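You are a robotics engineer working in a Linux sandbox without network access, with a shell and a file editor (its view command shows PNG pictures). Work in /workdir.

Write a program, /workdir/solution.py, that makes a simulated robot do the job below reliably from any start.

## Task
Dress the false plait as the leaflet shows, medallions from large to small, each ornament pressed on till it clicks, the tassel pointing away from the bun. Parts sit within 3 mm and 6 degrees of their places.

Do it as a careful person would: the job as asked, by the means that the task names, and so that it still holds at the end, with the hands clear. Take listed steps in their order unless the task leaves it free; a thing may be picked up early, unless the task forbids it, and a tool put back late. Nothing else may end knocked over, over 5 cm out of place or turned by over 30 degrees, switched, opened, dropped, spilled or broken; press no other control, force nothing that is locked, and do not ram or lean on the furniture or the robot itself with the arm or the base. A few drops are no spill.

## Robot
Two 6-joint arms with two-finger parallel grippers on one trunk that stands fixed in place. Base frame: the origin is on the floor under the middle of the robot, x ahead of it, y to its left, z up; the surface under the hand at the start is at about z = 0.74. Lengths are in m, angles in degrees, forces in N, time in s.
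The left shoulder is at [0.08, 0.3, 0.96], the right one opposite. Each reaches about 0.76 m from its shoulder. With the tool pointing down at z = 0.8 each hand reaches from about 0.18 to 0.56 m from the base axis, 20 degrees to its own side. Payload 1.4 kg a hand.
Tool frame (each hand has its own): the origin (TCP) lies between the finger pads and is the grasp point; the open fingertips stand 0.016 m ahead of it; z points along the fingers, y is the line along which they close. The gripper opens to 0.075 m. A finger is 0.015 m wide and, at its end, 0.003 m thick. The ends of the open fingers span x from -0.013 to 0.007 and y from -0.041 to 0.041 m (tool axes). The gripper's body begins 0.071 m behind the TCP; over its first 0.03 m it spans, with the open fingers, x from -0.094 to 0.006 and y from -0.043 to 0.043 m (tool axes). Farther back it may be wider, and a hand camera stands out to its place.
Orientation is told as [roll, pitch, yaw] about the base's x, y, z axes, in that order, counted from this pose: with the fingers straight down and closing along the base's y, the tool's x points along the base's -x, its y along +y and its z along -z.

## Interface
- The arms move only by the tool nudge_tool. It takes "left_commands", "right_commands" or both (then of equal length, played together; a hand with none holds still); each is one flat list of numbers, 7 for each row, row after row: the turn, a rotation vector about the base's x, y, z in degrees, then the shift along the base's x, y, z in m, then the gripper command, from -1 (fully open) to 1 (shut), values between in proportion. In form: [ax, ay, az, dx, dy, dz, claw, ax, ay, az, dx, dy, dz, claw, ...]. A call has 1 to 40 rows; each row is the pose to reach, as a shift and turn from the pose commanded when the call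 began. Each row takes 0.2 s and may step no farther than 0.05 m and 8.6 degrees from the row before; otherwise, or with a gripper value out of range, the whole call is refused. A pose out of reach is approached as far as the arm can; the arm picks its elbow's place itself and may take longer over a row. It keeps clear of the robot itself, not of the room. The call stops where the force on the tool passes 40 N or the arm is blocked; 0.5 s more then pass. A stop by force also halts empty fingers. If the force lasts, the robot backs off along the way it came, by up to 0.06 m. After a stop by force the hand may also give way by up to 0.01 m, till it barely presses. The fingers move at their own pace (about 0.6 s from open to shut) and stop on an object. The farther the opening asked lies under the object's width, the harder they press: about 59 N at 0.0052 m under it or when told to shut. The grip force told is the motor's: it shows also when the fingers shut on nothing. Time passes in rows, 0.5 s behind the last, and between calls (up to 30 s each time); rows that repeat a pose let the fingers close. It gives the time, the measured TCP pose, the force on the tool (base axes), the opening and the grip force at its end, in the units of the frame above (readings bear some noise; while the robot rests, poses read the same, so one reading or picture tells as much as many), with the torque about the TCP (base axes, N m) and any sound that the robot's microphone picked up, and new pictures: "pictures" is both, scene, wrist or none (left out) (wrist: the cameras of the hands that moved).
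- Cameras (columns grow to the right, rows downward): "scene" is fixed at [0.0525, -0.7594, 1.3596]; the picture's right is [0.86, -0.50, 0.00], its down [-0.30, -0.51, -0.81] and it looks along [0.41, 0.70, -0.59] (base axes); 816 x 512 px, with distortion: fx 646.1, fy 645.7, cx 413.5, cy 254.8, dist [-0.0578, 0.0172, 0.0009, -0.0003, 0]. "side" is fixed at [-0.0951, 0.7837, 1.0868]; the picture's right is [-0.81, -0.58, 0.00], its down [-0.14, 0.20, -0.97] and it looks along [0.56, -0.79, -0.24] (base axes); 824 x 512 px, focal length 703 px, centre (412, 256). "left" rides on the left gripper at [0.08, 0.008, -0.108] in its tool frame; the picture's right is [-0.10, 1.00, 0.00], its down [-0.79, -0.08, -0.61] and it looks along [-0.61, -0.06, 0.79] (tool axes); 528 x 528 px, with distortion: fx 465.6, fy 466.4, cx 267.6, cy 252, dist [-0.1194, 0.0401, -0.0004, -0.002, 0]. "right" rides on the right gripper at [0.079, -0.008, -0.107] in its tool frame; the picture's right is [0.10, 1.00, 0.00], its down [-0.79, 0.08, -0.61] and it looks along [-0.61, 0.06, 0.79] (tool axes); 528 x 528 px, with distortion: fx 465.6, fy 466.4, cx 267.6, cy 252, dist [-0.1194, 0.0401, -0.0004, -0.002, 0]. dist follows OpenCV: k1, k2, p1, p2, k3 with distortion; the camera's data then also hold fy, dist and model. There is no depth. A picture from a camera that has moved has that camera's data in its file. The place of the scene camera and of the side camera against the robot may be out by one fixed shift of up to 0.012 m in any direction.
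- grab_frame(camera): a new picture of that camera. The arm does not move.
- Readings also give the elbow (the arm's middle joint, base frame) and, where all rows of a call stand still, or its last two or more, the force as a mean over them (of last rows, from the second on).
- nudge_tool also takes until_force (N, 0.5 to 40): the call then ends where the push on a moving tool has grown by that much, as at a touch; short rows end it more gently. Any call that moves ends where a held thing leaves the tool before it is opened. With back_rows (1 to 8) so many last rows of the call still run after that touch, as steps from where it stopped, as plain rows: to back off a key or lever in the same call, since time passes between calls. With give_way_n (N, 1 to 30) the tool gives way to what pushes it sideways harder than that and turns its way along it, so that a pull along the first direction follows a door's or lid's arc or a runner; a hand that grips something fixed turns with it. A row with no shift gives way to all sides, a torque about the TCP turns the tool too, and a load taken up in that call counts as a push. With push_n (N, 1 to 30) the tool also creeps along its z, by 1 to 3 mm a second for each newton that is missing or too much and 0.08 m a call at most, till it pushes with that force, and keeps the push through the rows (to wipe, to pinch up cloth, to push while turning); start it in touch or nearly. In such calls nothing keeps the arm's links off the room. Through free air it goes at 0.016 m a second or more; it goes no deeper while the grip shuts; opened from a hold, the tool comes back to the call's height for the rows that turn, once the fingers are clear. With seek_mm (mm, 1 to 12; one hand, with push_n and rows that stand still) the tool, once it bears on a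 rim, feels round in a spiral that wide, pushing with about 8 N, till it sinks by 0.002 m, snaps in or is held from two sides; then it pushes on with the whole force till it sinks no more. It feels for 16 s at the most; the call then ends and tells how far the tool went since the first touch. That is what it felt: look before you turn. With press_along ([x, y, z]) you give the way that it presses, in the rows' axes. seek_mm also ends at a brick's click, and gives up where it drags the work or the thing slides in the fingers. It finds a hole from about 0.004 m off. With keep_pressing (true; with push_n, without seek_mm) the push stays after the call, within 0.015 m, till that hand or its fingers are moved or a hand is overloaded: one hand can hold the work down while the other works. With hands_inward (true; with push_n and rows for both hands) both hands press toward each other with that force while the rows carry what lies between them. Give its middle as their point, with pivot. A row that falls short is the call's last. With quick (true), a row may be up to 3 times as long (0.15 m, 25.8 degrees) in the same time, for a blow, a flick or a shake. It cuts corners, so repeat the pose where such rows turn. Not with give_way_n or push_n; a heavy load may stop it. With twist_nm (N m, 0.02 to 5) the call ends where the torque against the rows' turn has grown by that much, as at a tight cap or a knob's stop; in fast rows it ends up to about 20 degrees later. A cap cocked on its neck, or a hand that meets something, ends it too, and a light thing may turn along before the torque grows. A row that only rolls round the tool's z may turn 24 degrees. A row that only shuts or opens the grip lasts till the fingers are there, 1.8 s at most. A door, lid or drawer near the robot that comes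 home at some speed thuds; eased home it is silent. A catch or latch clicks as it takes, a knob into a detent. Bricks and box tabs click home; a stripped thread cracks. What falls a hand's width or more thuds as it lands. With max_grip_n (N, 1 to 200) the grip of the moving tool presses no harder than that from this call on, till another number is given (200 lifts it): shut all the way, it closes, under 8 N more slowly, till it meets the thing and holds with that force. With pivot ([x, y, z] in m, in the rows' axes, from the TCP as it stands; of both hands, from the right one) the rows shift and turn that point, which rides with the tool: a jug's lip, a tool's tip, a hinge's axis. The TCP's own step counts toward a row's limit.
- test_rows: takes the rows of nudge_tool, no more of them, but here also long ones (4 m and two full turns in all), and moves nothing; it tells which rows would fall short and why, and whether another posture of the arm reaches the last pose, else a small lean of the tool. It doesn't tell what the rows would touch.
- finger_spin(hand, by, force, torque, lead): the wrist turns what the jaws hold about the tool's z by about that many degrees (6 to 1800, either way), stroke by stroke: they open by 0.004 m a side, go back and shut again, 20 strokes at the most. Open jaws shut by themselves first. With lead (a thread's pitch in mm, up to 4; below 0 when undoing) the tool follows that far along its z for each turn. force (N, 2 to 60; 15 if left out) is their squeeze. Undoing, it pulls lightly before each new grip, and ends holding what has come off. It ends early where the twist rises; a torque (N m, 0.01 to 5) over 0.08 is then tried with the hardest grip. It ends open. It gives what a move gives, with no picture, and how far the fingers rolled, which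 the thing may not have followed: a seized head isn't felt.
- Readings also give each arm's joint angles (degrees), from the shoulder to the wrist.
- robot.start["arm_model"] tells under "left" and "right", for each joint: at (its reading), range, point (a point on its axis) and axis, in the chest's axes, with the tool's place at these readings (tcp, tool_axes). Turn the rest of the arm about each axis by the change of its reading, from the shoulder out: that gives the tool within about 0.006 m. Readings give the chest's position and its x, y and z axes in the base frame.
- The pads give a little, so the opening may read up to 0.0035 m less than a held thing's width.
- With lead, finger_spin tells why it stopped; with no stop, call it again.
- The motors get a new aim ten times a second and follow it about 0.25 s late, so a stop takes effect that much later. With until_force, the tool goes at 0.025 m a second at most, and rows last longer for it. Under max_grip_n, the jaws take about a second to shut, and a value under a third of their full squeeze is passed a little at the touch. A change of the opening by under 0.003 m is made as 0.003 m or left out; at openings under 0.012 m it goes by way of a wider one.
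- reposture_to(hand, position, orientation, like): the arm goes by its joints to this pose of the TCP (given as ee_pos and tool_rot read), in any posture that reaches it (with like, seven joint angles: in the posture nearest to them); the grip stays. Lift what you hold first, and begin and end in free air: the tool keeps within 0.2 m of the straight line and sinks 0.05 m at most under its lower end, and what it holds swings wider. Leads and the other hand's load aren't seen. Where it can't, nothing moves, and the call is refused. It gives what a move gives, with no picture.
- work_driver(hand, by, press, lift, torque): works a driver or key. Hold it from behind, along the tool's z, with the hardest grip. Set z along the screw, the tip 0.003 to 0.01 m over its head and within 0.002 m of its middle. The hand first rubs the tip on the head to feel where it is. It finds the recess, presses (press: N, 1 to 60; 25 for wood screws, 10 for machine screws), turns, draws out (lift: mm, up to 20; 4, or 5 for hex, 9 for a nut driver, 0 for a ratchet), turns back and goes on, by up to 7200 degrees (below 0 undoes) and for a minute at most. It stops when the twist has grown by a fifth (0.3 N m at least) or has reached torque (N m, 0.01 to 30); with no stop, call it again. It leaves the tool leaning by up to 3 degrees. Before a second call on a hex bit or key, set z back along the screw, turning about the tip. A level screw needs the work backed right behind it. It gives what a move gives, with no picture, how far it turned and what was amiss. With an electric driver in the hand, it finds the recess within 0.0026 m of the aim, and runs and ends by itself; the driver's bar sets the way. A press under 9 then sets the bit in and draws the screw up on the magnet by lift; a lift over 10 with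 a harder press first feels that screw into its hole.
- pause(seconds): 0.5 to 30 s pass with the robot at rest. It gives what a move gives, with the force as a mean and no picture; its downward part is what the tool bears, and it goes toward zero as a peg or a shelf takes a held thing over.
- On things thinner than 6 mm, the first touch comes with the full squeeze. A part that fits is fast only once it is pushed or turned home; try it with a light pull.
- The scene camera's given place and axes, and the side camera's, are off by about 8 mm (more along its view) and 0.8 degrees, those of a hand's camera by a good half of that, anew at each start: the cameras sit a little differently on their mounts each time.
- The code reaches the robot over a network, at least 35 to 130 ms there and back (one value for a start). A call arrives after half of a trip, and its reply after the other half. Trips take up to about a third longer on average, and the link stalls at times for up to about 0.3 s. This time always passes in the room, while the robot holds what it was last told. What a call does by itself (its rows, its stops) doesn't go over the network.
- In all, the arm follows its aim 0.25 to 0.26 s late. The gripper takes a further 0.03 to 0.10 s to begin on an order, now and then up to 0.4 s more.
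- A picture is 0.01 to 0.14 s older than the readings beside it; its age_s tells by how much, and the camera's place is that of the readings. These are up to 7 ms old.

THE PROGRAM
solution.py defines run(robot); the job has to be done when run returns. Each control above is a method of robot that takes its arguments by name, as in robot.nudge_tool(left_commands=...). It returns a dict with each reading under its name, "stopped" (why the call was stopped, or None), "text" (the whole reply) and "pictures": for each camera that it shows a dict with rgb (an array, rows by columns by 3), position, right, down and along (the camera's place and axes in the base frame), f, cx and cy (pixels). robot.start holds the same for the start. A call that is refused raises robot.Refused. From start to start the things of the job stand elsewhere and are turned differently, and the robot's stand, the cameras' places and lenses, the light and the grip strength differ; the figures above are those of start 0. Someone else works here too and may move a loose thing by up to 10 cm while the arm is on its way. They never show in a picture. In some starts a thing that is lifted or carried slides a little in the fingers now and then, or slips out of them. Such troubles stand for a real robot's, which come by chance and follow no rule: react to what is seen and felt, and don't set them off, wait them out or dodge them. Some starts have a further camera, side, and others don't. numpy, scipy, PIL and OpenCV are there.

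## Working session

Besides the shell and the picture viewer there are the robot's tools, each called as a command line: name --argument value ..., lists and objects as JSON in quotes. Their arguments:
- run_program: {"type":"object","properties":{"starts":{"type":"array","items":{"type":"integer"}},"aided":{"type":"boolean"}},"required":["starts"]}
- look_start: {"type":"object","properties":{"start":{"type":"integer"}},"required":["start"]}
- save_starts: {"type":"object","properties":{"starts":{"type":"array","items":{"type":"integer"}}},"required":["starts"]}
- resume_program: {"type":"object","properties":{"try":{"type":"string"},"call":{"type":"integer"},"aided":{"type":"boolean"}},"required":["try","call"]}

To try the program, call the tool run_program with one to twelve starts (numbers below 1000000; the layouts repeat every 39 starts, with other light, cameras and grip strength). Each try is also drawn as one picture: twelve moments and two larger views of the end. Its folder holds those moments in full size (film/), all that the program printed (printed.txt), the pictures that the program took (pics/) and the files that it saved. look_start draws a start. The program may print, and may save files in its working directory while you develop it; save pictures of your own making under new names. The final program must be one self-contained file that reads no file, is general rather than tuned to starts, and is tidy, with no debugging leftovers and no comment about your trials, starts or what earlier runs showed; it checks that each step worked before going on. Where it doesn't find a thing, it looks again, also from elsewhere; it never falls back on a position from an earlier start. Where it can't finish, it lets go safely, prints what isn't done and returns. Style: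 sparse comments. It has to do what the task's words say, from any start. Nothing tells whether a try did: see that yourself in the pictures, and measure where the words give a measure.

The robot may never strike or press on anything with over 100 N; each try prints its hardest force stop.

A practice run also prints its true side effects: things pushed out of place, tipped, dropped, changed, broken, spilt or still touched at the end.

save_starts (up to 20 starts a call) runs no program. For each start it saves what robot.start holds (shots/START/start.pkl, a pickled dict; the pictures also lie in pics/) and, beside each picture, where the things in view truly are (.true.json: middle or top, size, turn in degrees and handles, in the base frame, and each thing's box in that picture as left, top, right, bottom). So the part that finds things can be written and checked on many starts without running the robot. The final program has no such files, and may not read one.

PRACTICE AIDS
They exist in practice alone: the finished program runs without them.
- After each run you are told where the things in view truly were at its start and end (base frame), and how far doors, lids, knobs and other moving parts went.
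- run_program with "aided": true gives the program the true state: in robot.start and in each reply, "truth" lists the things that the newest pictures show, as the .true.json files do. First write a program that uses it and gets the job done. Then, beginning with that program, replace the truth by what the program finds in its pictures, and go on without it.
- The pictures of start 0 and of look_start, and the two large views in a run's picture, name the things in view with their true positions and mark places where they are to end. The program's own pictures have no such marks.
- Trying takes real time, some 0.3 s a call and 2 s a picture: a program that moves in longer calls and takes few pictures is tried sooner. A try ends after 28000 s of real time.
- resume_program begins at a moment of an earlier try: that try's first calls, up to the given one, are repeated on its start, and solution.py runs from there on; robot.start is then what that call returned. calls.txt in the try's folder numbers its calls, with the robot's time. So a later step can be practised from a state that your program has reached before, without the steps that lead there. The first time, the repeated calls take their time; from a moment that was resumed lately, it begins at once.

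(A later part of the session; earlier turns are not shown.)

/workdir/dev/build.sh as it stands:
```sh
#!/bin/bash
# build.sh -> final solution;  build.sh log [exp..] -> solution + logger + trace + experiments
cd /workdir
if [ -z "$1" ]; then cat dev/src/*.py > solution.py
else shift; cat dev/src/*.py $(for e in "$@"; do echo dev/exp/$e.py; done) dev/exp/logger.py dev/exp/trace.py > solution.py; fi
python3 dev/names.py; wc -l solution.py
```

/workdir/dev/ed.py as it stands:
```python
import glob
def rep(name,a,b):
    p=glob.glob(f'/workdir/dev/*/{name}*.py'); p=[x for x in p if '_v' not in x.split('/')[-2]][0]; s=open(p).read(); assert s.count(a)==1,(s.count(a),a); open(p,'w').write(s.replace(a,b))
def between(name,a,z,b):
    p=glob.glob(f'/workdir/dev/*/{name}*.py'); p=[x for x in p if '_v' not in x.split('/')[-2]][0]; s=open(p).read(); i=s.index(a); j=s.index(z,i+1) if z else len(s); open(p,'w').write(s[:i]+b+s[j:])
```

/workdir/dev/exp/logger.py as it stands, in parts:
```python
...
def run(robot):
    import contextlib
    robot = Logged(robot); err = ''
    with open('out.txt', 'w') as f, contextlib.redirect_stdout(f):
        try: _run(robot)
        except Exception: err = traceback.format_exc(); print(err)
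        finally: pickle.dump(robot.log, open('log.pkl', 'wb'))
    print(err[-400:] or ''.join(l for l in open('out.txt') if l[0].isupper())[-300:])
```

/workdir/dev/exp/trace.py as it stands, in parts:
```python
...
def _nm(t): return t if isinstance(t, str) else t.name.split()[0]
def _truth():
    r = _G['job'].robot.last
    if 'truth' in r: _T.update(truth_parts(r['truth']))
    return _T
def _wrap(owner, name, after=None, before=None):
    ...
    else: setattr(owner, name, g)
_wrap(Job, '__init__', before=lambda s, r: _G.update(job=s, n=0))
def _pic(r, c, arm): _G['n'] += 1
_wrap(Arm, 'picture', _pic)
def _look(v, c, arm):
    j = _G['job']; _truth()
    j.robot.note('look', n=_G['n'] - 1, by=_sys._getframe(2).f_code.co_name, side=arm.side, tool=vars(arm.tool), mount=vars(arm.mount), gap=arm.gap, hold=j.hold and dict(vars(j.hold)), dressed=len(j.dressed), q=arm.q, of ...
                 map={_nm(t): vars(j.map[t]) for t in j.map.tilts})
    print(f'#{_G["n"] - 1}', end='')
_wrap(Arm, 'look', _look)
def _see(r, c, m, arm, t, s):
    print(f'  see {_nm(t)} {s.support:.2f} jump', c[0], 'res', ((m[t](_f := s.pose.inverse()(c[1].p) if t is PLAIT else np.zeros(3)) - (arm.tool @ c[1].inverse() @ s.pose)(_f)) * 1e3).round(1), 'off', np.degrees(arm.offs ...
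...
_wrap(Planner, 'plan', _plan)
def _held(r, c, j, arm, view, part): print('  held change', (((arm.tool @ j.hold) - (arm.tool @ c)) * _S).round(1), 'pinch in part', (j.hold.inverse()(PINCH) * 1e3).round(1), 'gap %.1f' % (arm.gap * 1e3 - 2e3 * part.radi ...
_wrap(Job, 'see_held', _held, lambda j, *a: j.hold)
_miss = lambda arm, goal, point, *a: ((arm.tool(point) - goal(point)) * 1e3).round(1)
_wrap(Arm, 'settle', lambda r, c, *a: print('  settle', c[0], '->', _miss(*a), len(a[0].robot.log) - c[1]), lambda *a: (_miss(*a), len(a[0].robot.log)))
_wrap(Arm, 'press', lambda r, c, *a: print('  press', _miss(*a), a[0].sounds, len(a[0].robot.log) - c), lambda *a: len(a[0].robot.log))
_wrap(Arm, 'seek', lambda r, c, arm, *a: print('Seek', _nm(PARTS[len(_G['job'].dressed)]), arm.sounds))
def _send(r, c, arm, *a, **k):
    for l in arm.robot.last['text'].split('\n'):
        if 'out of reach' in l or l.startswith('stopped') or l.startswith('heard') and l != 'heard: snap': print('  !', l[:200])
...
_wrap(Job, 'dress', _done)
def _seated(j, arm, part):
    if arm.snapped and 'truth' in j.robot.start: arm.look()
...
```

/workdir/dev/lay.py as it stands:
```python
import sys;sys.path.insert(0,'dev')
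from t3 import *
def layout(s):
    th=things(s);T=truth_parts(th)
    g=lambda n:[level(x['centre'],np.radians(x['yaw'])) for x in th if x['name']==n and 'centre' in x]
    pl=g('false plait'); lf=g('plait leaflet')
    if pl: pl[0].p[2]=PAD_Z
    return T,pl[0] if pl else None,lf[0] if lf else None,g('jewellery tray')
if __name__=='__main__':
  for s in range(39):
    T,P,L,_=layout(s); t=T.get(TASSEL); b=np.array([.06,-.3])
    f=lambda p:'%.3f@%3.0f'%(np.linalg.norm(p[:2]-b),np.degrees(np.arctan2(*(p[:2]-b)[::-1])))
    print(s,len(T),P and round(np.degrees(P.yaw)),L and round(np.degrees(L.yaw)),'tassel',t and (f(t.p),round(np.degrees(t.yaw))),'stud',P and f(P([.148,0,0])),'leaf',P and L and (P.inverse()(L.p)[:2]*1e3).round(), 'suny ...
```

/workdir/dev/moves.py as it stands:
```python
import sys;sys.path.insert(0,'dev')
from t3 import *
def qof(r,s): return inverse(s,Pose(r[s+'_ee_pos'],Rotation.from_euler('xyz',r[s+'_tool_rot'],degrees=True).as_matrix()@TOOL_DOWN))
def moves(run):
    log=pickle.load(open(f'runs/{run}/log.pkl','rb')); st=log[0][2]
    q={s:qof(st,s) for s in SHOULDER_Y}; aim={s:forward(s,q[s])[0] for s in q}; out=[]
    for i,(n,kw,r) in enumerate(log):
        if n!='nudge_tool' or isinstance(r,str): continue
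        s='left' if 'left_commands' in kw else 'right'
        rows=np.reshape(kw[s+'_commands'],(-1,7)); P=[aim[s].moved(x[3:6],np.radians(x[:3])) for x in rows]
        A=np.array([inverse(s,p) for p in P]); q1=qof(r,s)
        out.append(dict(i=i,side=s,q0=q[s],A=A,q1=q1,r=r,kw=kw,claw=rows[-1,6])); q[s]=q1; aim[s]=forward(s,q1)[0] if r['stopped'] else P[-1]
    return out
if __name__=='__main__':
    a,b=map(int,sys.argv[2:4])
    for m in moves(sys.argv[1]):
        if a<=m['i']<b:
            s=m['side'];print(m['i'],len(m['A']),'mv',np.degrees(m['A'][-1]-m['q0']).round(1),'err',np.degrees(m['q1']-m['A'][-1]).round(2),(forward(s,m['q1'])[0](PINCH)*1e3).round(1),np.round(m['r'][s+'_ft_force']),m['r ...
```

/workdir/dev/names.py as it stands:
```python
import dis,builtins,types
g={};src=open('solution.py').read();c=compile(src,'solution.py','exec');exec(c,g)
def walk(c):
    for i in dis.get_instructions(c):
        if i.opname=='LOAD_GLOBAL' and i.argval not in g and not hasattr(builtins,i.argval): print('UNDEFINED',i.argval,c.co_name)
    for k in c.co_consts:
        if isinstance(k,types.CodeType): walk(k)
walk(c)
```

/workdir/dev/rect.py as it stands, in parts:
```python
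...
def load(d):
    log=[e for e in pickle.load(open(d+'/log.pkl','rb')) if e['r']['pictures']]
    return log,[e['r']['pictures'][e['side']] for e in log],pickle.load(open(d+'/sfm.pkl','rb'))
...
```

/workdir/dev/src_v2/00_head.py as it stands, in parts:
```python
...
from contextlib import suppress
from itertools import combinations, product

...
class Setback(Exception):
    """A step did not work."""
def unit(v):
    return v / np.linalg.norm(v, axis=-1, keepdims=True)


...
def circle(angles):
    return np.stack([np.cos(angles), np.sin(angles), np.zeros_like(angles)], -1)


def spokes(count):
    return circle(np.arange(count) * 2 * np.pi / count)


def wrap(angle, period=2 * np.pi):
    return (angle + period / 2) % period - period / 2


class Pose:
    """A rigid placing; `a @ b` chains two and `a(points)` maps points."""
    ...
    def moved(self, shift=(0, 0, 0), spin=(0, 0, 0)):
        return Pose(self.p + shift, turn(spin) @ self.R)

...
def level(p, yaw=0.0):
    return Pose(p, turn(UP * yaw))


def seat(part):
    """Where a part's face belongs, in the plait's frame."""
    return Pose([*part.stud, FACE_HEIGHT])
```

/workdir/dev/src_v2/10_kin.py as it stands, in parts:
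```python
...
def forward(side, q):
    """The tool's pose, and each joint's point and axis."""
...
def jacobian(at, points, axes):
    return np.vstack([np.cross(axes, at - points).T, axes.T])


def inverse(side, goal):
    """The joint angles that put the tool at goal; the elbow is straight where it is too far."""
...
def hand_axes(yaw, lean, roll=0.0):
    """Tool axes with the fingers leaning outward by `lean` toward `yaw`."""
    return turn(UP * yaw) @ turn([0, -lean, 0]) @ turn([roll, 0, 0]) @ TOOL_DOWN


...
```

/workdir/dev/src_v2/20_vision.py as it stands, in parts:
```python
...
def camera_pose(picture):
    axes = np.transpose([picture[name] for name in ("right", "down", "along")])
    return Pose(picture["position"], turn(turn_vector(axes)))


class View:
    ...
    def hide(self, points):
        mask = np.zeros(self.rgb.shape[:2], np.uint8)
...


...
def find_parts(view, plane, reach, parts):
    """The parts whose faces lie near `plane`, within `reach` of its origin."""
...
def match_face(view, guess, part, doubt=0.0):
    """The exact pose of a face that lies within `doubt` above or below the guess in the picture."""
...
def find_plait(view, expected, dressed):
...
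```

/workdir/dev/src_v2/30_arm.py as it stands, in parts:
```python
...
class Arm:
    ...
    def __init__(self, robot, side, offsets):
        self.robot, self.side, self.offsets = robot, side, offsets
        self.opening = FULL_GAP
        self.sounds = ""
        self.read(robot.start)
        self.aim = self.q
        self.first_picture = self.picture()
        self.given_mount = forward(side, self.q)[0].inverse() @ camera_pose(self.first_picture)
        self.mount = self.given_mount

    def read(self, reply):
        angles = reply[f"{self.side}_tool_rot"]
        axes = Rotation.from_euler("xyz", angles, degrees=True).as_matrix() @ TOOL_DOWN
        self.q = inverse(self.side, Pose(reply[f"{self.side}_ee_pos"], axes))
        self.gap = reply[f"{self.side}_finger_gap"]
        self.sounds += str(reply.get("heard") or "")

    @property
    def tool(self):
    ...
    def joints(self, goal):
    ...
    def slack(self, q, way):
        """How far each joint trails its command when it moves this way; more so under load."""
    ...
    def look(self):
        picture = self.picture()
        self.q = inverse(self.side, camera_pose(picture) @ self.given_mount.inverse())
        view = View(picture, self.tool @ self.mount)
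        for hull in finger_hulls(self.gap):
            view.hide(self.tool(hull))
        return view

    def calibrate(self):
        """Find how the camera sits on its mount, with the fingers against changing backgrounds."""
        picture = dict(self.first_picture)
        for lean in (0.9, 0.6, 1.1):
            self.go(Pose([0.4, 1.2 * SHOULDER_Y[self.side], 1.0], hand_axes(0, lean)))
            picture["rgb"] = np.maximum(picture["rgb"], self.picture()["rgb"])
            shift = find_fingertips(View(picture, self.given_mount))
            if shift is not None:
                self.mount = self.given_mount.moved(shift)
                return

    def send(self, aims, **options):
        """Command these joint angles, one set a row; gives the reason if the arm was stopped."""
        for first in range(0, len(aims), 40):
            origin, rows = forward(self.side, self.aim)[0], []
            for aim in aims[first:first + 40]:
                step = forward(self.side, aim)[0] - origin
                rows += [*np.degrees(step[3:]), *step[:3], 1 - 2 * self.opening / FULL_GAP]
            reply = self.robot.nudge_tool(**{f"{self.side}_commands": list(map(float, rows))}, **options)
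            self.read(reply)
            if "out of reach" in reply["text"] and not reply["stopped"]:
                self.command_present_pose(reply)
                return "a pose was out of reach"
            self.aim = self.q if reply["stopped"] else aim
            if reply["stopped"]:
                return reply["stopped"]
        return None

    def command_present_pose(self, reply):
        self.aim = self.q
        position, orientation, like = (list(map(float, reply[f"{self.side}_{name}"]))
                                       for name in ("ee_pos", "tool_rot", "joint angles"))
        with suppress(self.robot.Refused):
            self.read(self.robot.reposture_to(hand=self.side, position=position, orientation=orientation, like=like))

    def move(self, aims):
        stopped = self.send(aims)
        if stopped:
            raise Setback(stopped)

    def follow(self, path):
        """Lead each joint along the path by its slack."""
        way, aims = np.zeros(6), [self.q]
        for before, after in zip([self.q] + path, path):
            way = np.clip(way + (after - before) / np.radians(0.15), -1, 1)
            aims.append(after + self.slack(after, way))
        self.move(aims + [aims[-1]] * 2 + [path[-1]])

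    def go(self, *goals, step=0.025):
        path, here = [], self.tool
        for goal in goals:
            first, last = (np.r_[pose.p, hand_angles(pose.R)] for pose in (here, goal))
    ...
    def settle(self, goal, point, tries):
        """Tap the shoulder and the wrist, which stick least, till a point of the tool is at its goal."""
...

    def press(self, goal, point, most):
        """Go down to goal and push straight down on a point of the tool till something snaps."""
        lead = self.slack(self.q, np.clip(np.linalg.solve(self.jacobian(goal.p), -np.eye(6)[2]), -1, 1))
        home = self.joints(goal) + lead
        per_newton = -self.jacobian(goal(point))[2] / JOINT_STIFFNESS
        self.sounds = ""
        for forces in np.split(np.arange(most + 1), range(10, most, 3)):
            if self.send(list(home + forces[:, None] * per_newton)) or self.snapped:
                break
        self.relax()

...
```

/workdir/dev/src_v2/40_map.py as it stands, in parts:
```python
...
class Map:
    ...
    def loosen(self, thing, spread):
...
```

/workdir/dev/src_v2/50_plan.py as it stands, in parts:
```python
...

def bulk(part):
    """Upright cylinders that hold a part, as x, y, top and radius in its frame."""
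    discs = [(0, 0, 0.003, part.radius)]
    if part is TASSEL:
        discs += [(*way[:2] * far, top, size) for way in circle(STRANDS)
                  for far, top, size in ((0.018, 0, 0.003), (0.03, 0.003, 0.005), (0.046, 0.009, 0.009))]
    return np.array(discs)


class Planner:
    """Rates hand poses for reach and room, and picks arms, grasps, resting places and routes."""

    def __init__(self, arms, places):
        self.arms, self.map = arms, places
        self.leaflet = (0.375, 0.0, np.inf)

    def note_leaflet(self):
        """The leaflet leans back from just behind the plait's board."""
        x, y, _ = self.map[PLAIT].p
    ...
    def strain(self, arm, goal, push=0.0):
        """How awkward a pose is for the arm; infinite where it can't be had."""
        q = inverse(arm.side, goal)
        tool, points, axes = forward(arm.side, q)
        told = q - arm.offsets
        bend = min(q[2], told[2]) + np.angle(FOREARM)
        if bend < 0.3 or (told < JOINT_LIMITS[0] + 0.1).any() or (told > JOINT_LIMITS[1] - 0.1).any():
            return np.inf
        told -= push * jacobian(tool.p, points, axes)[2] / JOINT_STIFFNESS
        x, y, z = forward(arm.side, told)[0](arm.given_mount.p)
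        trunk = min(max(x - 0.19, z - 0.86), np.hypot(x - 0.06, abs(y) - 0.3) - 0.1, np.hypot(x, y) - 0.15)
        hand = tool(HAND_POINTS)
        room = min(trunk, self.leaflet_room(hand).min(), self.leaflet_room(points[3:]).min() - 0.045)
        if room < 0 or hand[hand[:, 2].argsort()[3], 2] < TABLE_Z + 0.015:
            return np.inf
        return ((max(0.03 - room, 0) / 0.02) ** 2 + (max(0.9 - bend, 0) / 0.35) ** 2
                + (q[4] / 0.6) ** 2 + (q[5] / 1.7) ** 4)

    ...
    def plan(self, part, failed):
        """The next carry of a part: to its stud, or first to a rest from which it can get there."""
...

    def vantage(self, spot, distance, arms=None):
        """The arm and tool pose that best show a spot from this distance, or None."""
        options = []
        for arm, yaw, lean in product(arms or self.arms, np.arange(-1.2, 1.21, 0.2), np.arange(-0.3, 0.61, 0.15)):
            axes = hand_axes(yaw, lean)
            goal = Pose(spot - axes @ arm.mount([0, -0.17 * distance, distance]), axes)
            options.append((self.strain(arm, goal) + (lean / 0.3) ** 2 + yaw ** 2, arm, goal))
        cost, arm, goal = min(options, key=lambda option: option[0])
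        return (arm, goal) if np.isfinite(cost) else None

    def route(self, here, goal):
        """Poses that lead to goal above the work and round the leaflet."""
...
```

```bash
cd /workdir && python3 dev/moves.py 016_start3 255 275 | cut -c1-170; sed -n 216,224p runs/016_start3/calls.txt;  cat > solution.py <<'E'
def run(robot):
    def show(r):
        T = robot.grab_frame(camera='scene')['truth']; T = T['things'] if isinstance(T, dict) else T
        print(r['right_ee_pos'], r['right_tool_rot'], r['right_ft_force'], r['right_moment'], r['right_finger_gap'], r['stopped'], r.get('heard'), [(x['centre'], x['yaw'], x['tilt']) for x in T if x['name'] in ('false plait', 'medium medallion')])
    show(robot.nudge_tool(right_commands=[0,0,0,0,0,0,1]))
    for k in range(4): show(robot.nudge_tool(right_commands=[0,0,2,0,0,0,1, 0,0,4,0,0,0,1]))
    for k in range(4): robot.nudge_tool(right_commands=[0,0,-2,0,0,0,1, 0,0,-4,0,0,0,1])
    for k in range(5): show(robot.nudge_tool(right_commands=[0,0,0,0,0,.004,1, 0,0,0,0,0,.008,1]))
E
```

```text
255 2 mv [-0.  0.  0. -0. -0.  0.] err [-0.01  0.04 -0.08 -0.65 -0.33  0.02] [ 450.7 -170.7  790.8] [1. 0. 1.] 
256 2 mv [ 0. -0. -0.  0. -0. -0.] err [ 0.05  0.82  0.06 -0.67 -0.01 -0.05] [ 450.6 -170.3  785.5] [ 2.  1. -1.] 
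257 10 mv [-0.1  4.   2.5  0.6  0.2  0.2] err [ 0.03 -3.67 -2.01 -1.4  -0.03 -0.18] [ 449.4 -170.8  781.6] [-1. -0. 14.] 
258 3 mv [-0.   4.5  2.5  2.1  0.   0.2] err [ 0.2  -4.4  -2.6  -2.04 -0.16 -0.24] [ 449.  -170.   781.2] [ 1.  0. 16.] 
259 3 mv [-0.2  5.2  3.1  2.8  0.2  0.2] err [ 0.09 -5.04 -2.98 -3.    0.07 -0.15] [ 448.5 -170.3  779.6] [-0.  0. 21.] snap
260 6 mv [-0.  0. -0.  0. -0.  0.] err [-0.05 -0.37 -0.22  0.2  -0.14 -0.04] [ 450.5 -170.4  783. ] [-1.  0.  6.] 
261 2 mv [ 0.  0.  0. -0. -0. -0.] err [-0.02 -0.04 -0.04  0.09  0.01  0.02] [ 450.6 -170.5  783.4] [-1.  1.  4.] 
264 3 mv [ 0.   0.   0.  -0.1 -0.  -0. ] err [-0.02 -0.04 -0.04  0.09  0.01  0.02] [ 450.6 -170.5  783.4] [0. 0. 1.] 
265 11 mv [ 0.  -5.8 -4.2 10.  -0.  -0. ] err [-0.03  0.47  0.74 -1.11  0.05  0.12] [ 449.4 -171.   827.6] [-1. -0. -2.] 
268 19 mv [-32.3 -26.2   4.5  35.6   2.3  18.8] err [-0.45 -0.17  1.16 -1.18  0.13  0.14] [ 311.9 -371.5  935. ] [-0. -0. -1.] 
269 17 mv [-27.9  18.4   7.2 -40.4   3.8  22.8] err [-0.01 -0.64  0.95 -0.1  -0.03  0.32] [400.5 233.  823.4] [-1. -0. -0.] 
272 8 mv [ 0.3  6.3  2.8 -8.9 -0.  -1.2] err [-0.08 -0.13  0.58  0.13  0.02 -0.13] [398.6 235.6 779.8] [-0.  0. -0.] 
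216 352.8 s nudge_tool
217 355.4 s nudge_tool
218 356.5 s nudge_tool
219 357.7 s nudge_tool
220 359.4 s nudge_tool
221 360.4 s nudge_tool
222 360.4 s grab_frame
223 361.8 s nudge_tool
224 364.6 s nudge_tool
```

resume_program --try "016_start3" --call 221 --aided true

```text
start 3: the program ran to its end; ended at 374 s after 24 calls; force stops 0; side effects: fp disc3 is still touched; picture: runs/018_start3/film.png
truly, at the start (base frame, m): false plait middle [0.45, -0.147, 0.759], turned -89.0 degrees; large head jewel middle [0.49, -0.545, 0.75], turned -92.0 degrees; sun ornament middle [0.423, 0.145, 0.75], turned -78.0 degrees; moon ornament middle [0.405, -0.458, 0.75], turned -92.0 degrees; large medallion middle [0.491, 0.248, 0.75], turned -78.0 degrees; large medallion middle [0.509, 0.165, 0.75], turned -78.0 degrees; medium medallion middle [0.497, -0.461, 0.75], turned -92.0 degrees; small medallion middle [0.405, 0.234, 0.75], turned -78.0 degrees; small medallion middle [0.455, 0.198, 0.75], turned -78.0 degrees; plait tassel middle [0.41, -0.536, 0.754], turned -92.0 degrees; jewellery tray middle [0.458, 0.199, 0.745], turned -78.0 degrees; jewellery tray middle [0.451, -0.504, 0.745], turned -92.0 degrees; drinking spout middle [0.218, -0.73, 0.755], turned 90.0 degrees; school bottle middle [0.368, -0.78, 0.813], turned -90.0 degrees; screw lid middle [0.273, -0.795, 0.761], turned 90.0 degrees; plait leaflet middle [0.639, -0.172, 0.873], turned -91.0 degrees
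truly, at the end (base frame, m): false plait middle [0.437, -0.15, 0.763], turned -92.0 degrees; large head jewel middle [0.443, -0.008, 0.781], turned -92.0 degrees; sun ornament middle [0.47, 0.037, 0.78], turned -92.0 degrees; moon ornament middle [0.418, 0.038, 0.782], turned -91.0 degrees; large medallion middle [0.441, -0.075, 0.782], turned -92.0 degrees; large medallion middle [0.439, -0.129, 0.782], turned -92.0 degrees; medium medallion middle [0.437, -0.178, 0.782], turned -89.0 degrees; small medallion middle [0.405, 0.234, 0.75], turned -78.0 degrees; small medallion middle [0.455, 0.198, 0.75], turned -78.0 degrees; plait tassel middle [0.41, -0.536, 0.754], turned -92.0 degrees; plait leaflet middle [0.639, -0.172, 0.873], turned -91.0 degrees; folded uniform t-shirt middle [0.24, 0.505, 0.771], turned -89.0 degrees; folded uniform t-shirt middle [0.243, 0.509, 0.75], turned -91.0 degrees; jewellery tray middle [0.458, 0.198, 0.745], turned -78.0 degrees; jewellery tray middle [0.451, -0.504, 0.745], turned -92.0 degrees
[0.447, -0.1717, 0.7943] [0.9, -22.0, 15.5] [0.2, 1.0, 3.0] [-0.09, -0.09, -0.05] 0.0343 None None [([0.45, -0.146, 0.759], -89.0, 0), ([0.45, -0.174, 0.779], -89.0, 0)]
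[0.4471, -0.1718, 0.7943] [0.7, -22.1, 17.7] [0.2, 0.2, 1.6] [0.05, 0.08, -0.15] 0.0343 None None [([0.45, -0.146, 0.759], -89.0, 0), ([0.45, -0.174, 0.779], -87.0, 0)]
[0.4471, -0.172, 0.7942] [0.5, -22.1, 21.6] [-2.8, 0.4, 2.1] [0.08, -0.06, -0.18] 0.0343 None None [([0.45, -0.146, 0.759], -89.0, 0), ([0.45, -0.174, 0.779], -83.0, 0)]
[0.4471, -0.1724, 0.7939] [0.4, -22.3, 25.8] [-1.0, 1.1, 1.5] [-0.03, -0.06, -0.12] 0.0343 None None [([0.45, -0.146, 0.759], -89.0, 0), ([0.45, -0.174, 0.779], -79.0, 0)]
[0.4471, -0.1727, 0.7938] [0.1, -22.3, 29.5] [-5.0, -0.2, 2.7] [-0.06, 0.02, -0.21] 0.0343 None None [([0.45, -0.146, 0.759], -89.0, 0), ([0.45, -0.174, 0.779], -75.0, 0)]
[0.4468, -0.171, 0.7945] [1.1, -22.0, 16.7] [0.4, 0.8, -0.5] [-0.15, -0.24, 0.12] 0.0343 None None [([0.45, -0.146, 0.759], -89.0, 0), ([0.45, -0.174, 0.779], -88.0, 0)]
[0.4467, -0.1708, 0.7953] [1.1, -22.0, 16.5] [0.3, 0.5, -3.9] [0.0, -0.19, 0.14] 0.0343 None None [([0.45, -0.146, 0.759], -89.0, 0), ([0.45, -0.174, 0.779], -88.0, 0)]
[0.4466, -0.1718, 0.7958] [1.1, -21.9, 16.4] [1.1, -0.3, -7.3] [-0.06, -0.28, 0.09] 0.0343 None None [([0.449, -0.146, 0.759], -89.0, 0), ([0.45, -0.174, 0.779], -88.0, 0)]
[0.4431, -0.1725, 0.7969] [1.2, -21.0, 15.9] [0.8, 1.3, -9.4] [0.08, -0.29, 0.01] 0.0343 None None [([0.446, -0.147, 0.76], -90.0, 1), ([0.446, -0.175, 0.779], -88.0, 1)]
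[0.4352, -0.1744, 0.7995] [1.3, -19.2, 15.6] [0.0, 0.3, -9.0] [0.05, -0.27, 0.03] 0.0343 None None [([0.437, -0.15, 0.763], -92.0, 2), ([0.437, -0.178, 0.782], -89.0, 2)]
```

```bash
cd /workdir
cat > dev/src/60_job.py <<'E'

# ------------------------------------------------------------------- the job

FOOT = -FACE_HEIGHT * UP
PRESS_FORCE = 27


class Job:
    def __init__(self, robot):
        self.map = Map()
        self.arms = [Arm(robot, side, self.map.offsets[side]) for side in SHOULDER_Y]
        self.planner = Planner(self.arms, self.map)
        self.dressed, self.lost = [], {PLAIT, *PARTS}
        self.busy = set(self.arms)

    def travel(self, arm, goal, step=0.025):
        for other in self.busy - {arm}:
            self.park(other)
        self.busy.add(arm)
        arm.go(*self.planner.route(arm.tool, goal), step=step)

    def park(self, arm):
        home = Pose([0.3, 1.25 * SHOULDER_Y[arm.side], 0.95], hand_axes(0, 0.1))
        arm.go(*self.planner.route(arm.tool, home))
        self.busy.discard(arm)

    # Looking

    def note(self, arm, view, sightings):
        to_camera = view.camera.inverse()
        for thing, sighting in sightings.items():
            self.map.see(arm, thing, sighting._replace(pose=view.camera @ to_camera @ sighting.pose))
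            view.camera = arm.tool @ arm.mount
            self.lost.discard(thing)

    def see_plait(self, arm, view):
        self.lost.add(PLAIT)
        sighting = find_plait(view, self.map[PLAIT] if PLAIT in self.map else None, self.dressed)
        if sighting:
            self.note(arm, view, {PLAIT: sighting})
        return PLAIT not in self.lost

    def see_part(self, arm, view, part):
        self.lost.add(part)
        expected = self.map[part]
        sighting = find_parts(view, expected, 0.05, [part]).get(part) or match_face(view, expected, part, 0.008)
        if sighting:
            self.note(arm, view, {part: sighting})
        return part not in self.lost

    def views(self, spots, distance, arms=None):
        for spot in spots:
            vantage = self.planner.vantage(np.array(spot), distance, arms or self.arms)
            if vantage:
                self.travel(*vantage)
                yield vantage[0], vantage[0].look(), spot

    def search_plait(self, distance=0.38, arms=None):
        spots = [(x, y, PAD_Z) for y in (0.05, -0.1, 0.2, -0.25) for x in (0.4, 0.5)]
        if PLAIT in self.map:
            spots = [self.map[PLAIT]([x, 0, 0]) for x in (0, -0.1, 0.1)] + spots
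        if not any(self.see_plait(arm, view) for arm, view, _ in self.views(spots, distance, arms)):
            raise Setback("the plait was not found")

    def survey(self):
        """Let both hands see the plait, so that they agree on where things are."""
        for arm in self.arms:
            arm.calibrate()
        self.search_plait()
        self.planner.note_surroundings()
        for arm in self.arms:
            for _, view, _ in self.views([self.map[PLAIT].p + [0, 0.3 * SHOULDER_Y[arm.side], 0]], 0.26, [arm]):
                self.see_plait(arm, view)

    def search(self, part):
        x, y, _ = self.map[PLAIT].p
        z = TRAY_Z + FACE_HEIGHT
        spots = [(x + ahead, y + side * 0.36, z) for ahead in (0.06, 0.16, -0.03) for side in (-1, 1)]
        spots += [(x + ahead, y + aside, z) for aside in (-0.48, -0.2, 0, 0.2, 0.48) for ahead in (-0.06, 0.08)]
        if part in self.map:
            last = self.map[part].p
            spots = sorted(spots + [(*last[:2], z)], key=lambda spot: np.linalg.norm(spot - last))
        for distance in (0.3, 0.24):
            for arm, view, spot in self.views(spots, distance):
                wanted = [other for other in PARTS if other in self.lost]
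                self.note(arm, view, find_parts(view, level(spot), 0.16, wanted))
                if part not in self.lost:
                    return
        raise Setback(f"the {part.name} was not found")

    # Handling

    def pick(self, arm, part, grasp, spare=0.008):
        arm.opening = 2 * (part.radius + spare)
        planned = self.map[part]
        self.travel(arm, (planned @ grasp).moved(0.07 * UP))
        for height in (0.03, 0.014):
            if not self.see_part(arm, arm.look(), part):
                raise Setback(f"the {part.name} is not where it was")
            if np.linalg.norm((self.map[part] - planned) * [1, 1, 0.5, 0.1, 0.1, 0.06]) > 0.025:
                raise Setback(f"the {part.name} has moved")
            goal = self.map[part] @ grasp
            arm.go(goal.moved(height * UP), step=0.012)
        arm.settle(goal.moved(UP * (arm.tool - goal)[2]), PINCH, 2)
        arm.go(goal.moved(0.002 * UP), step=0.005)
        arm.settle(goal, PINCH, 6)
        arm.take(part, self.map[part])

    def bring(self, arm, place, push=0):
        """Hold the part just over a place in the plait's frame; gives the tool's pose down there."""
        def goal():
            pose = self.map[PLAIT] @ place @ arm.hold.inverse()
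            if np.isinf(self.planner.strain(arm, pose, push)):
                raise Setback(f"the {arm.load.name} can't be set down with this hold")
            return pose

        back = unit(goal().R[:, 0] * [1, 1, 0])
        self.travel(arm, goal().moved(0.05 * UP + 0.025 * back))
        for _ in range(5):
            if not self.see_plait(arm, arm.look()):
                self.search_plait(0.24, [arm])
            hover = goal().moved(0.03 * UP + 0.005 * back)
            if np.linalg.norm((hover - arm.tool) * [1, 1, 1, 0.15, 0.15, 0.15]) < 0.012:
                arm.go(goal().moved(0.01 * UP), step=0.006)
                arm.look()
                arm.settle(goal().moved(0.0065 * UP), arm.hold(FOOT), 8)
                return goal()
            self.travel(arm, hover, step=0.012)
        raise Setback("the plait could not be made out from close by")

    def lay(self, arm, goal):
        arm.go(goal.moved(-0.002 * UP), step=0.004)
        self.release(arm)

    def release(self, arm):
        self.map.put(arm.load, arm.tool @ arm.hold)
        arm.let_go()

    def put_back(self, arm):
        """Free the hand: what it still holds goes back where it was picked up."""
        if arm.load and arm.grips():
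            goal = self.map[arm.load] @ arm.hold.inverse()
            if np.isinf(self.planner.strain(arm, goal)):
                goal = arm.taken_at.moved(0.006 * UP)
            with suppress(Setback):
                self.travel(arm, goal.moved(0.012 * UP))
                self.lay(arm, goal)
        if arm.load:
            self.lost.add(arm.load)
            self.release(arm)

    def mount(self, arm, part):
        for _ in range(2):
            goal = self.bring(arm, seat(part), PRESS_FORCE)
            arm.settle(goal.moved(0.001 * UP), arm.hold(FOOT), 5)
            self.map.loosen(PLAIT, [0.002, 0.002, 0, 0.01])
            if arm.press(goal, PRESS_FORCE) or arm.seek(PRESS_FORCE) or arm.press(arm.tool, PRESS_FORCE + 3):
                self.dressed.append(part)
                self.release(arm)
                return
        raise Setback(f"the {part.name} did not click")

    def misfit(self, arm, part):
        """How far a mounted part is seen to be shifted and turned from its place."""
        views = self.views([self.map[PLAIT](seat(part).p + [x, 0, 0]) for x in (0, 0.04)], 0.24, [arm])
        for view in chain([arm.look()], (view for _, view, _ in views)):
            if self.see_plait(arm, view) and self.see_part(arm, view, part):
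                miss = self.map[part] - self.map[PLAIT] @ seat(part)
                shift, twist = np.hypot(*miss[:2]), wrap(miss[5], 2 * np.pi / part.folds)
                if shift < 0.003 and abs(twist) < 0.05:
                    break
        if self.lost & {PLAIT, part}:
            raise Setback(f"the {part.name} clicked but can't be seen on its stud")
        return shift, twist

    def straighten(self, arm, part, grasp):
        """A mounted part still turns on its stud."""
        for _ in range(3):
            shift, twist = self.misfit(arm, part)
            if abs(twist) < 0.05:
                return
            self.pick(arm, part, grasp, spare=0.004)
            goal = self.map[part].moved(spin=-twist * UP) @ arm.hold.inverse()
            arm.go(goal)
            arm.relax()
            self.release(arm)
        raise Setback(f"the {part.name} would not turn straight")

    def dress(self, part):
        failed = []
        for _ in range(10):
            if PLAIT in self.lost:
                self.search_plait()
            if part in self.lost:
                self.search(part)
            arm, grasp, rest = self.planner.plan(part, failed)
            try:
                self.pick(arm, part, grasp)
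                if rest:
                    self.lay(arm, self.bring(arm, self.map[PLAIT].inverse() @ rest))
                else:
                    self.mount(arm, part)
            except Setback:
                failed.append(grasp)
                self.put_back(arm)
            if part in self.dressed:
                return self.straighten(arm, part, grasp)
        raise Setback(f"the {part.name} would not go on")

    def clear_hands(self):
        for arm in list(self.busy):
            with suppress(Setback):
                if arm.load:
                    arm.let_go()
            with suppress(Setback):
                self.park(arm)


def run(robot):
    job = Job(robot)
    try:
        job.survey()
        for part in PARTS:
            job.dress(part)
    except Setback as setback:
        missing = [part.name for part in PARTS if part not in job.dressed]
        print(f"Not finished: {setback}. Not pressed on: {', '.join(missing) or 'none'}.")
    job.clear_hands()
E
cd dev && python3 - <<'E'
from ed import *
rep('00','from itertools import combinations, product','from itertools import chain, combinations, product')
rep('30','''        self.sounds = ""
        self.read(robot.start)''','''        self.load = self.hold = self.taken_at = None
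        self.clicked = False
        self.read(robot.start)''')
rep('30','''        self.gap = reply[f"{self.side}_finger_gap"]
        self.sounds += str(reply.get("heard") or "")
''','''        self.reply, self.gap = reply, reply[f"{self.side}_finger_gap"]
        self.clicked |= any(sound in str(reply.get("heard")) for sound in ("snap", "click"))
''')
rep('30','''            view.hide(self.tool(hull))
        return view
''','''            view.hide(self.tool(hull))
        if self.load:
            self.see_load(view)
        return view

    def see_load(self, view):
        """Measure how the part sits in the fingers, then hide it from the view."""
        expected = self.tool @ self.hold
        sighting = match_face(view, expected, self.load, 0.008) if self.grips() else None
        if sighting is None:
            raise Setback(f"the {self.load.name} does not sit in the fingers")
        # The fingers' shadow spoils the range, which therefore counts only as far as the part has slid.
        ray, change = unit(sighting.pose.p - view.camera.p), sighting.pose.p - expected.p
        slide = np.linalg.norm(np.cross(change, ray))
        pose = sighting.pose.moved(-0.9 / (1 + (slide / 0.002) ** 2) * (change @ ray) * ray)
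        self.hold = self.tool.inverse() @ pose
        if np.linalg.norm(self.hold(-0.004 * UP) - PINCH) > 0.003 + 0.25 * self.load.radius:
            raise Setback(f"the {self.load.name} is held too near its edge")
        for x, y, top, radius in bulk(self.load):
            rim = spokes(24) * (radius + 0.001)
            view.hide(pose(np.vstack([rim + [x, y, top], rim + [x, y, -FACE_HEIGHT]])))
''')
between('30','    def send(self','    def move(','''    def send(self, aims, **options):
        """Command these joint angles, one set a row; gives the reason if the arm was stopped."""
        fine = []
        for before, after in zip([self.aim] + aims, aims):
            step = (forward(self.side, after)[0] - forward(self.side, before)[0]).reshape(2, 3)
            count = int(max(np.linalg.norm(step, axis=1) / [0.047, 0.145])) + 1
            fine += list(np.linspace(before, after, count + 1)[1:])
        for first in range(0, len(fine), 40):
            origin, rows = forward(self.side, self.aim)[0], []
            for aim in fine[first:first + 40]:
                step = forward(self.side, aim)[0] - origin
                rows += map(float, [*np.degrees(step[3:]), *step[:3], 1 - 2 * self.opening / FULL_GAP])
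            try:
                self.read(self.robot.nudge_tool(**{f"{self.side}_commands": rows}, **options))
            except self.robot.Refused as refusal:
                return str(refusal)
            if self.reply["stopped"]:
                self.aim = self.q
                return self.reply["stopped"]
            self.aim = aim
            if "out of reach" in self.reply["text"]:
                self.aim = self.q
                self.relax()
                return "a pose was out of reach"
        return None

    def relax(self):
        """Command the pose that the arm is in, so that it stops pushing."""
        for _ in range(2):
            q, (position, orientation, like) = self.q, (
                self.reply[f"{self.side}_{name}"] for name in ("ee_pos", "tool_rot", "joint angles"))
            try:
                self.read(self.robot.reposture_to(hand=self.side, position=position,
                                                  orientation=orientation, like=like))
                self.aim = q
            except self.robot.Refused:
                print("Relax refused")
                if self.aim is not q:
                    self.send(list(np.linspace(self.aim, q, 5)))

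''')
between('30','    def press(self',None,'''    def press(self, goal, most):
        """Go down to goal and push the held part straight down till it clicks."""
        lead = self.slack(self.q, np.clip(np.linalg.solve(self.jacobian(goal.p), -np.eye(6)[2]), -1, 1))
        home = self.joints(goal) + lead
        per_newton = -self.jacobian(goal(self.hold.p))[2] / JOINT_STIFFNESS
        for forces in np.split(np.arange(most + 1), range(10, most, 3)):
            if self.clicked or self.send(list(home + forces[:, None] * per_newton)):
                break
        self.relax()
        return self.clicked

    def seek(self, force):
        """Feel round for the stud under the held part, then push."""
        self.send([self.aim] * 3, push_n=force, seek_mm=5, press_along=[0, 0, -1])
        self.relax()
        return self.clicked

    def grips(self):
        return -0.004 < self.gap - 2 * self.load.radius < 0.001

    def take(self, part, pose):
        self.load, self.hold, self.taken_at = part, self.tool.inverse() @ pose, self.tool
        self.hold.p[1] = 0
        self.opening, self.clicked = 0, False
        self.move([self.aim] * 3)
        if not self.grips():
            raise Setback(f"the fingers did not close on the {part.name}")

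    def let_go(self):
        self.opening = max(2 * self.load.radius, self.gap) + 0.007
        self.load = None
        self.send([self.aim] * 3)
        self.go(self.tool.moved(0.015 * UP), self.tool.moved(0.05 * UP), step=0.008)
''')
# planner
rep('50','''        self.leaflet = (0.375, 0.0, np.inf)

    def note_leaflet(self):
        """The leaflet leans back from just behind the plait's board."""''','''        self.leaflet = (0.375, 0.0, np.inf)

    def note_surroundings(self):
        """The leaflet leans back from just behind the plait's board; other work stands beyond the trays."""''')
rep('50','''        return ((max(0.03 - room, 0) / 0.02) ** 2 + (max(0.9 - bend, 0) / 0.35) ** 2
                + (q[4] / 0.6) ** 2 + (q[5] / 1.7) ** 4)''','''        aside = np.abs(hand[:, 1] - self.leaflet[1]).max()
        excess = np.maximum([(0.03 - room) / 0.02, (aside - 0.5) / 0.02, (0.9 - bend) / 0.35], 0)
        return excess @ excess + (q[4] / 0.6) ** 2 + (q[5] / 1.7) ** 4''')
rep('50','def vantage(self, spot, distance, arms=None):','def vantage(self, spot, distance, arms):')
rep('50','product(arms or self.arms,','product(arms,')
between('50','def bulk(part):','class Planner','')
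rep('00','''def seat(part):''','''def bulk(part):
    """Upright cylinders that hold a part, as x, y, top and radius in its frame."""
    discs = [(0, 0, 0.003, part.radius)]
    if part is TASSEL:
        discs += [(*way[:2] * far, top, size) for way in circle(STRANDS)
                  for far, top, size in ((0.018, 0, 0.003), (0.03, 0.003, 0.005), (0.046, 0.009, 0.009))]
    return np.array(discs)


def seat(part):''')
# tracing
between('trace','def _look(v','def _see(','''def _look(arm):
    j = _G['job']
    return dict(by=_sys._getframe(2).f_code.co_name, hold=arm.load and dict(vars(arm.hold)))
def _pic(r, c, arm):
    _G['n'] += 1
    c = _G.pop('look', None)
    if c is None: return
    j = _G['job']; _truth(); q = inverse(arm.side, camera_pose(r) @ arm.given_mount.inverse())
    j.robot.note('look', n=_G['n'] - 1, side=arm.side, tool=vars(forward(arm.side, q + arm.offsets)[0]), mount=vars(arm.mount), gap=arm.gap, dressed=len(j.dressed), q=q, offsets=arm.offsets.copy(),
                 map={_nm(t): vars(j.map[t]) for t in j.map.tilts}, **c)
    print(f'#{_G["n"] - 1}', end='')
_wrap(Arm, 'picture', _pic)
_wrap(Arm, 'look', before=lambda arm: _G.update(look=dict(by=_sys._getframe(2).f_code.co_name, hold=arm.load and dict(vars(arm.hold)))))
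def _ncall(): return sum(e[0] != "note" for e in _G["job"].robot.log) - 1
def _setback(s, msg): Exception.__init__(s, msg); print(f'\\nSetback c{_ncall()}', str(msg)[:110])
Setback.__init__ = _setback
''')
between('trace','def _look(arm)','def _pic(r, c, arm):\n','')
rep('trace','''def _pic(r, c, arm): _G['n'] += 1
_wrap(Arm, 'picture', _pic)
''','')
rep('trace',"lambda s, r: _G.update(job=s, n=0))","lambda s, r: _G.update(job=s, n=0) or setattr(s, 'robot', r))")
between('trace','def _held(','_miss =','''def _held(r, c, arm, view): print('  held change', (((arm.tool @ arm.hold) - (arm.tool @ c)) * _S).round(1), 'pinch in part', (arm.hold.inverse()(PINCH) * 1e3).round(1), 'gap %.1f' % (arm.gap * 1e3 - 2e3 * arm.load.radius))
_wrap(Arm, 'see_load', _held, lambda arm, *a: arm.hold)
''')
between('trace',"_wrap(Arm, 'press'",'def _send','''_wrap(Arm, 'press', lambda r, c, arm, goal, f: print('  press', _miss(arm, goal, arm.hold(FOOT)), r, len(arm.robot.log) - c), lambda *a: len(a[0].robot.log))
_wrap(Arm, 'seek', lambda r, c, arm, *a: print('Seek', _nm(arm.load), r, arm.robot.log[c][2].get(f'the {arm.side} tool went since the first touch')), lambda *a: len(a[0].robot.log))
''')
between('trace','def _seated(',None,'''_wrap(Job, 'misfit', lambda r, c, j, arm, part: print('  misfit %.1f mm %.1f deg' % (r[0] * 1e3, r[1] * 57.3)))
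''')
rep('logger',"[-300:])","[-500:])")
E
cd .. && dev/build.sh log && cat dev/t16.py
```

```text
1360 solution.py
import sys;sys.path.insert(0,'dev')
import t3
for f in sorted(t3.glob.glob('dev/src/[345]*.py')): exec(compile(open(f).read(),f,'exec'),vars(t3))
from t3 import *
from lay import layout
class A:
    def __init__(s,side): s.side=side;s.offsets=np.zeros(6);s.given_mount=s.mount=Pose([.08,0,-.108],np.transpose([[0,1,0],[-.79,0,-.61],[-.61,0,.79]]))
for s in eval(sys.argv[1]):
    T,P,L,_=layout(s); m=Map(); m.put(PLAIT,P); pl=Planner([A('left'),A('right')],m); pl.note_leaflet()
    for p in PARTS: m.put(p,level(T[p].p,P.yaw+wrap(T[p].yaw-P.yaw,2*np.pi/p.folds)))
    o=f'{s:2d} ';t0=time.time()
    for p in PARTS:
        o+='|'
        for k in range(3):
            try: mv=pl.plan(p,[])
            except Setback: o+=' FAIL'; break
            dest=mv.rest or P@seat(p); i=GRASPS.index(mv.grasp); a=pl.arms.index(mv.arm)
            c=pl.costs(p,m[p],.009)[a,i]+pl.costs(p,dest,.009 if mv.rest else .003,0 if mv.rest else 25)[a,i]
            o+='%s%.0f/%.0f:%.0f%s'%(mv.arm.side[0].upper(),*np.degrees(hand_angles((dest@mv.grasp).R)[:2]),c,'>' if mv.rest else '')
            m.put(p,dest)
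            if not mv.rest: break
    print(o,'%.0fs'%(time.time()-t0),flush=True)
```

```bash
cd /workdir && sed -i 's/note_leaflet/note_surroundings/' dev/t16.py && python3 dev/t16.py "[1,14,15,3,34]"
```

```text
 1 |R-49/12:1|R101/12:2|R71/27:3|L-49/20:2|L-64/20:0|R-34/12:3|L-49/12:1|L-49/20:0|R101/12:1 4s
14 |R29/12:1|R59/20:1|L-61/12:1|L-31/12:1|L-61/12:0|R59/20:1|L44/12:2|L-46/12:0|R74/12:2 4s
15 |R-2/34:6|R28/27:3|L-32/20:0|L-17/20:0|L-2/20:2|R13/34:5|L-32/27:2|L-47/27:3|R58/27:9 6s
 3 |R1/20:0|R16/20:0|L-44/20:0|L-29/20:0|L-44/27:1|R16/20:0|L-14/20:0>R16/20:0|L1/20:0>R16/20:0|R-74/12:1 5s
34 |R16/20:0>L-14/20:0|R31/20:0>L-14/20:0|L1/20:0|L1/20:0|L-29/20:0|R46/27:1|L-29/20:1|L-29/27:2|R76/20:1 5s
```

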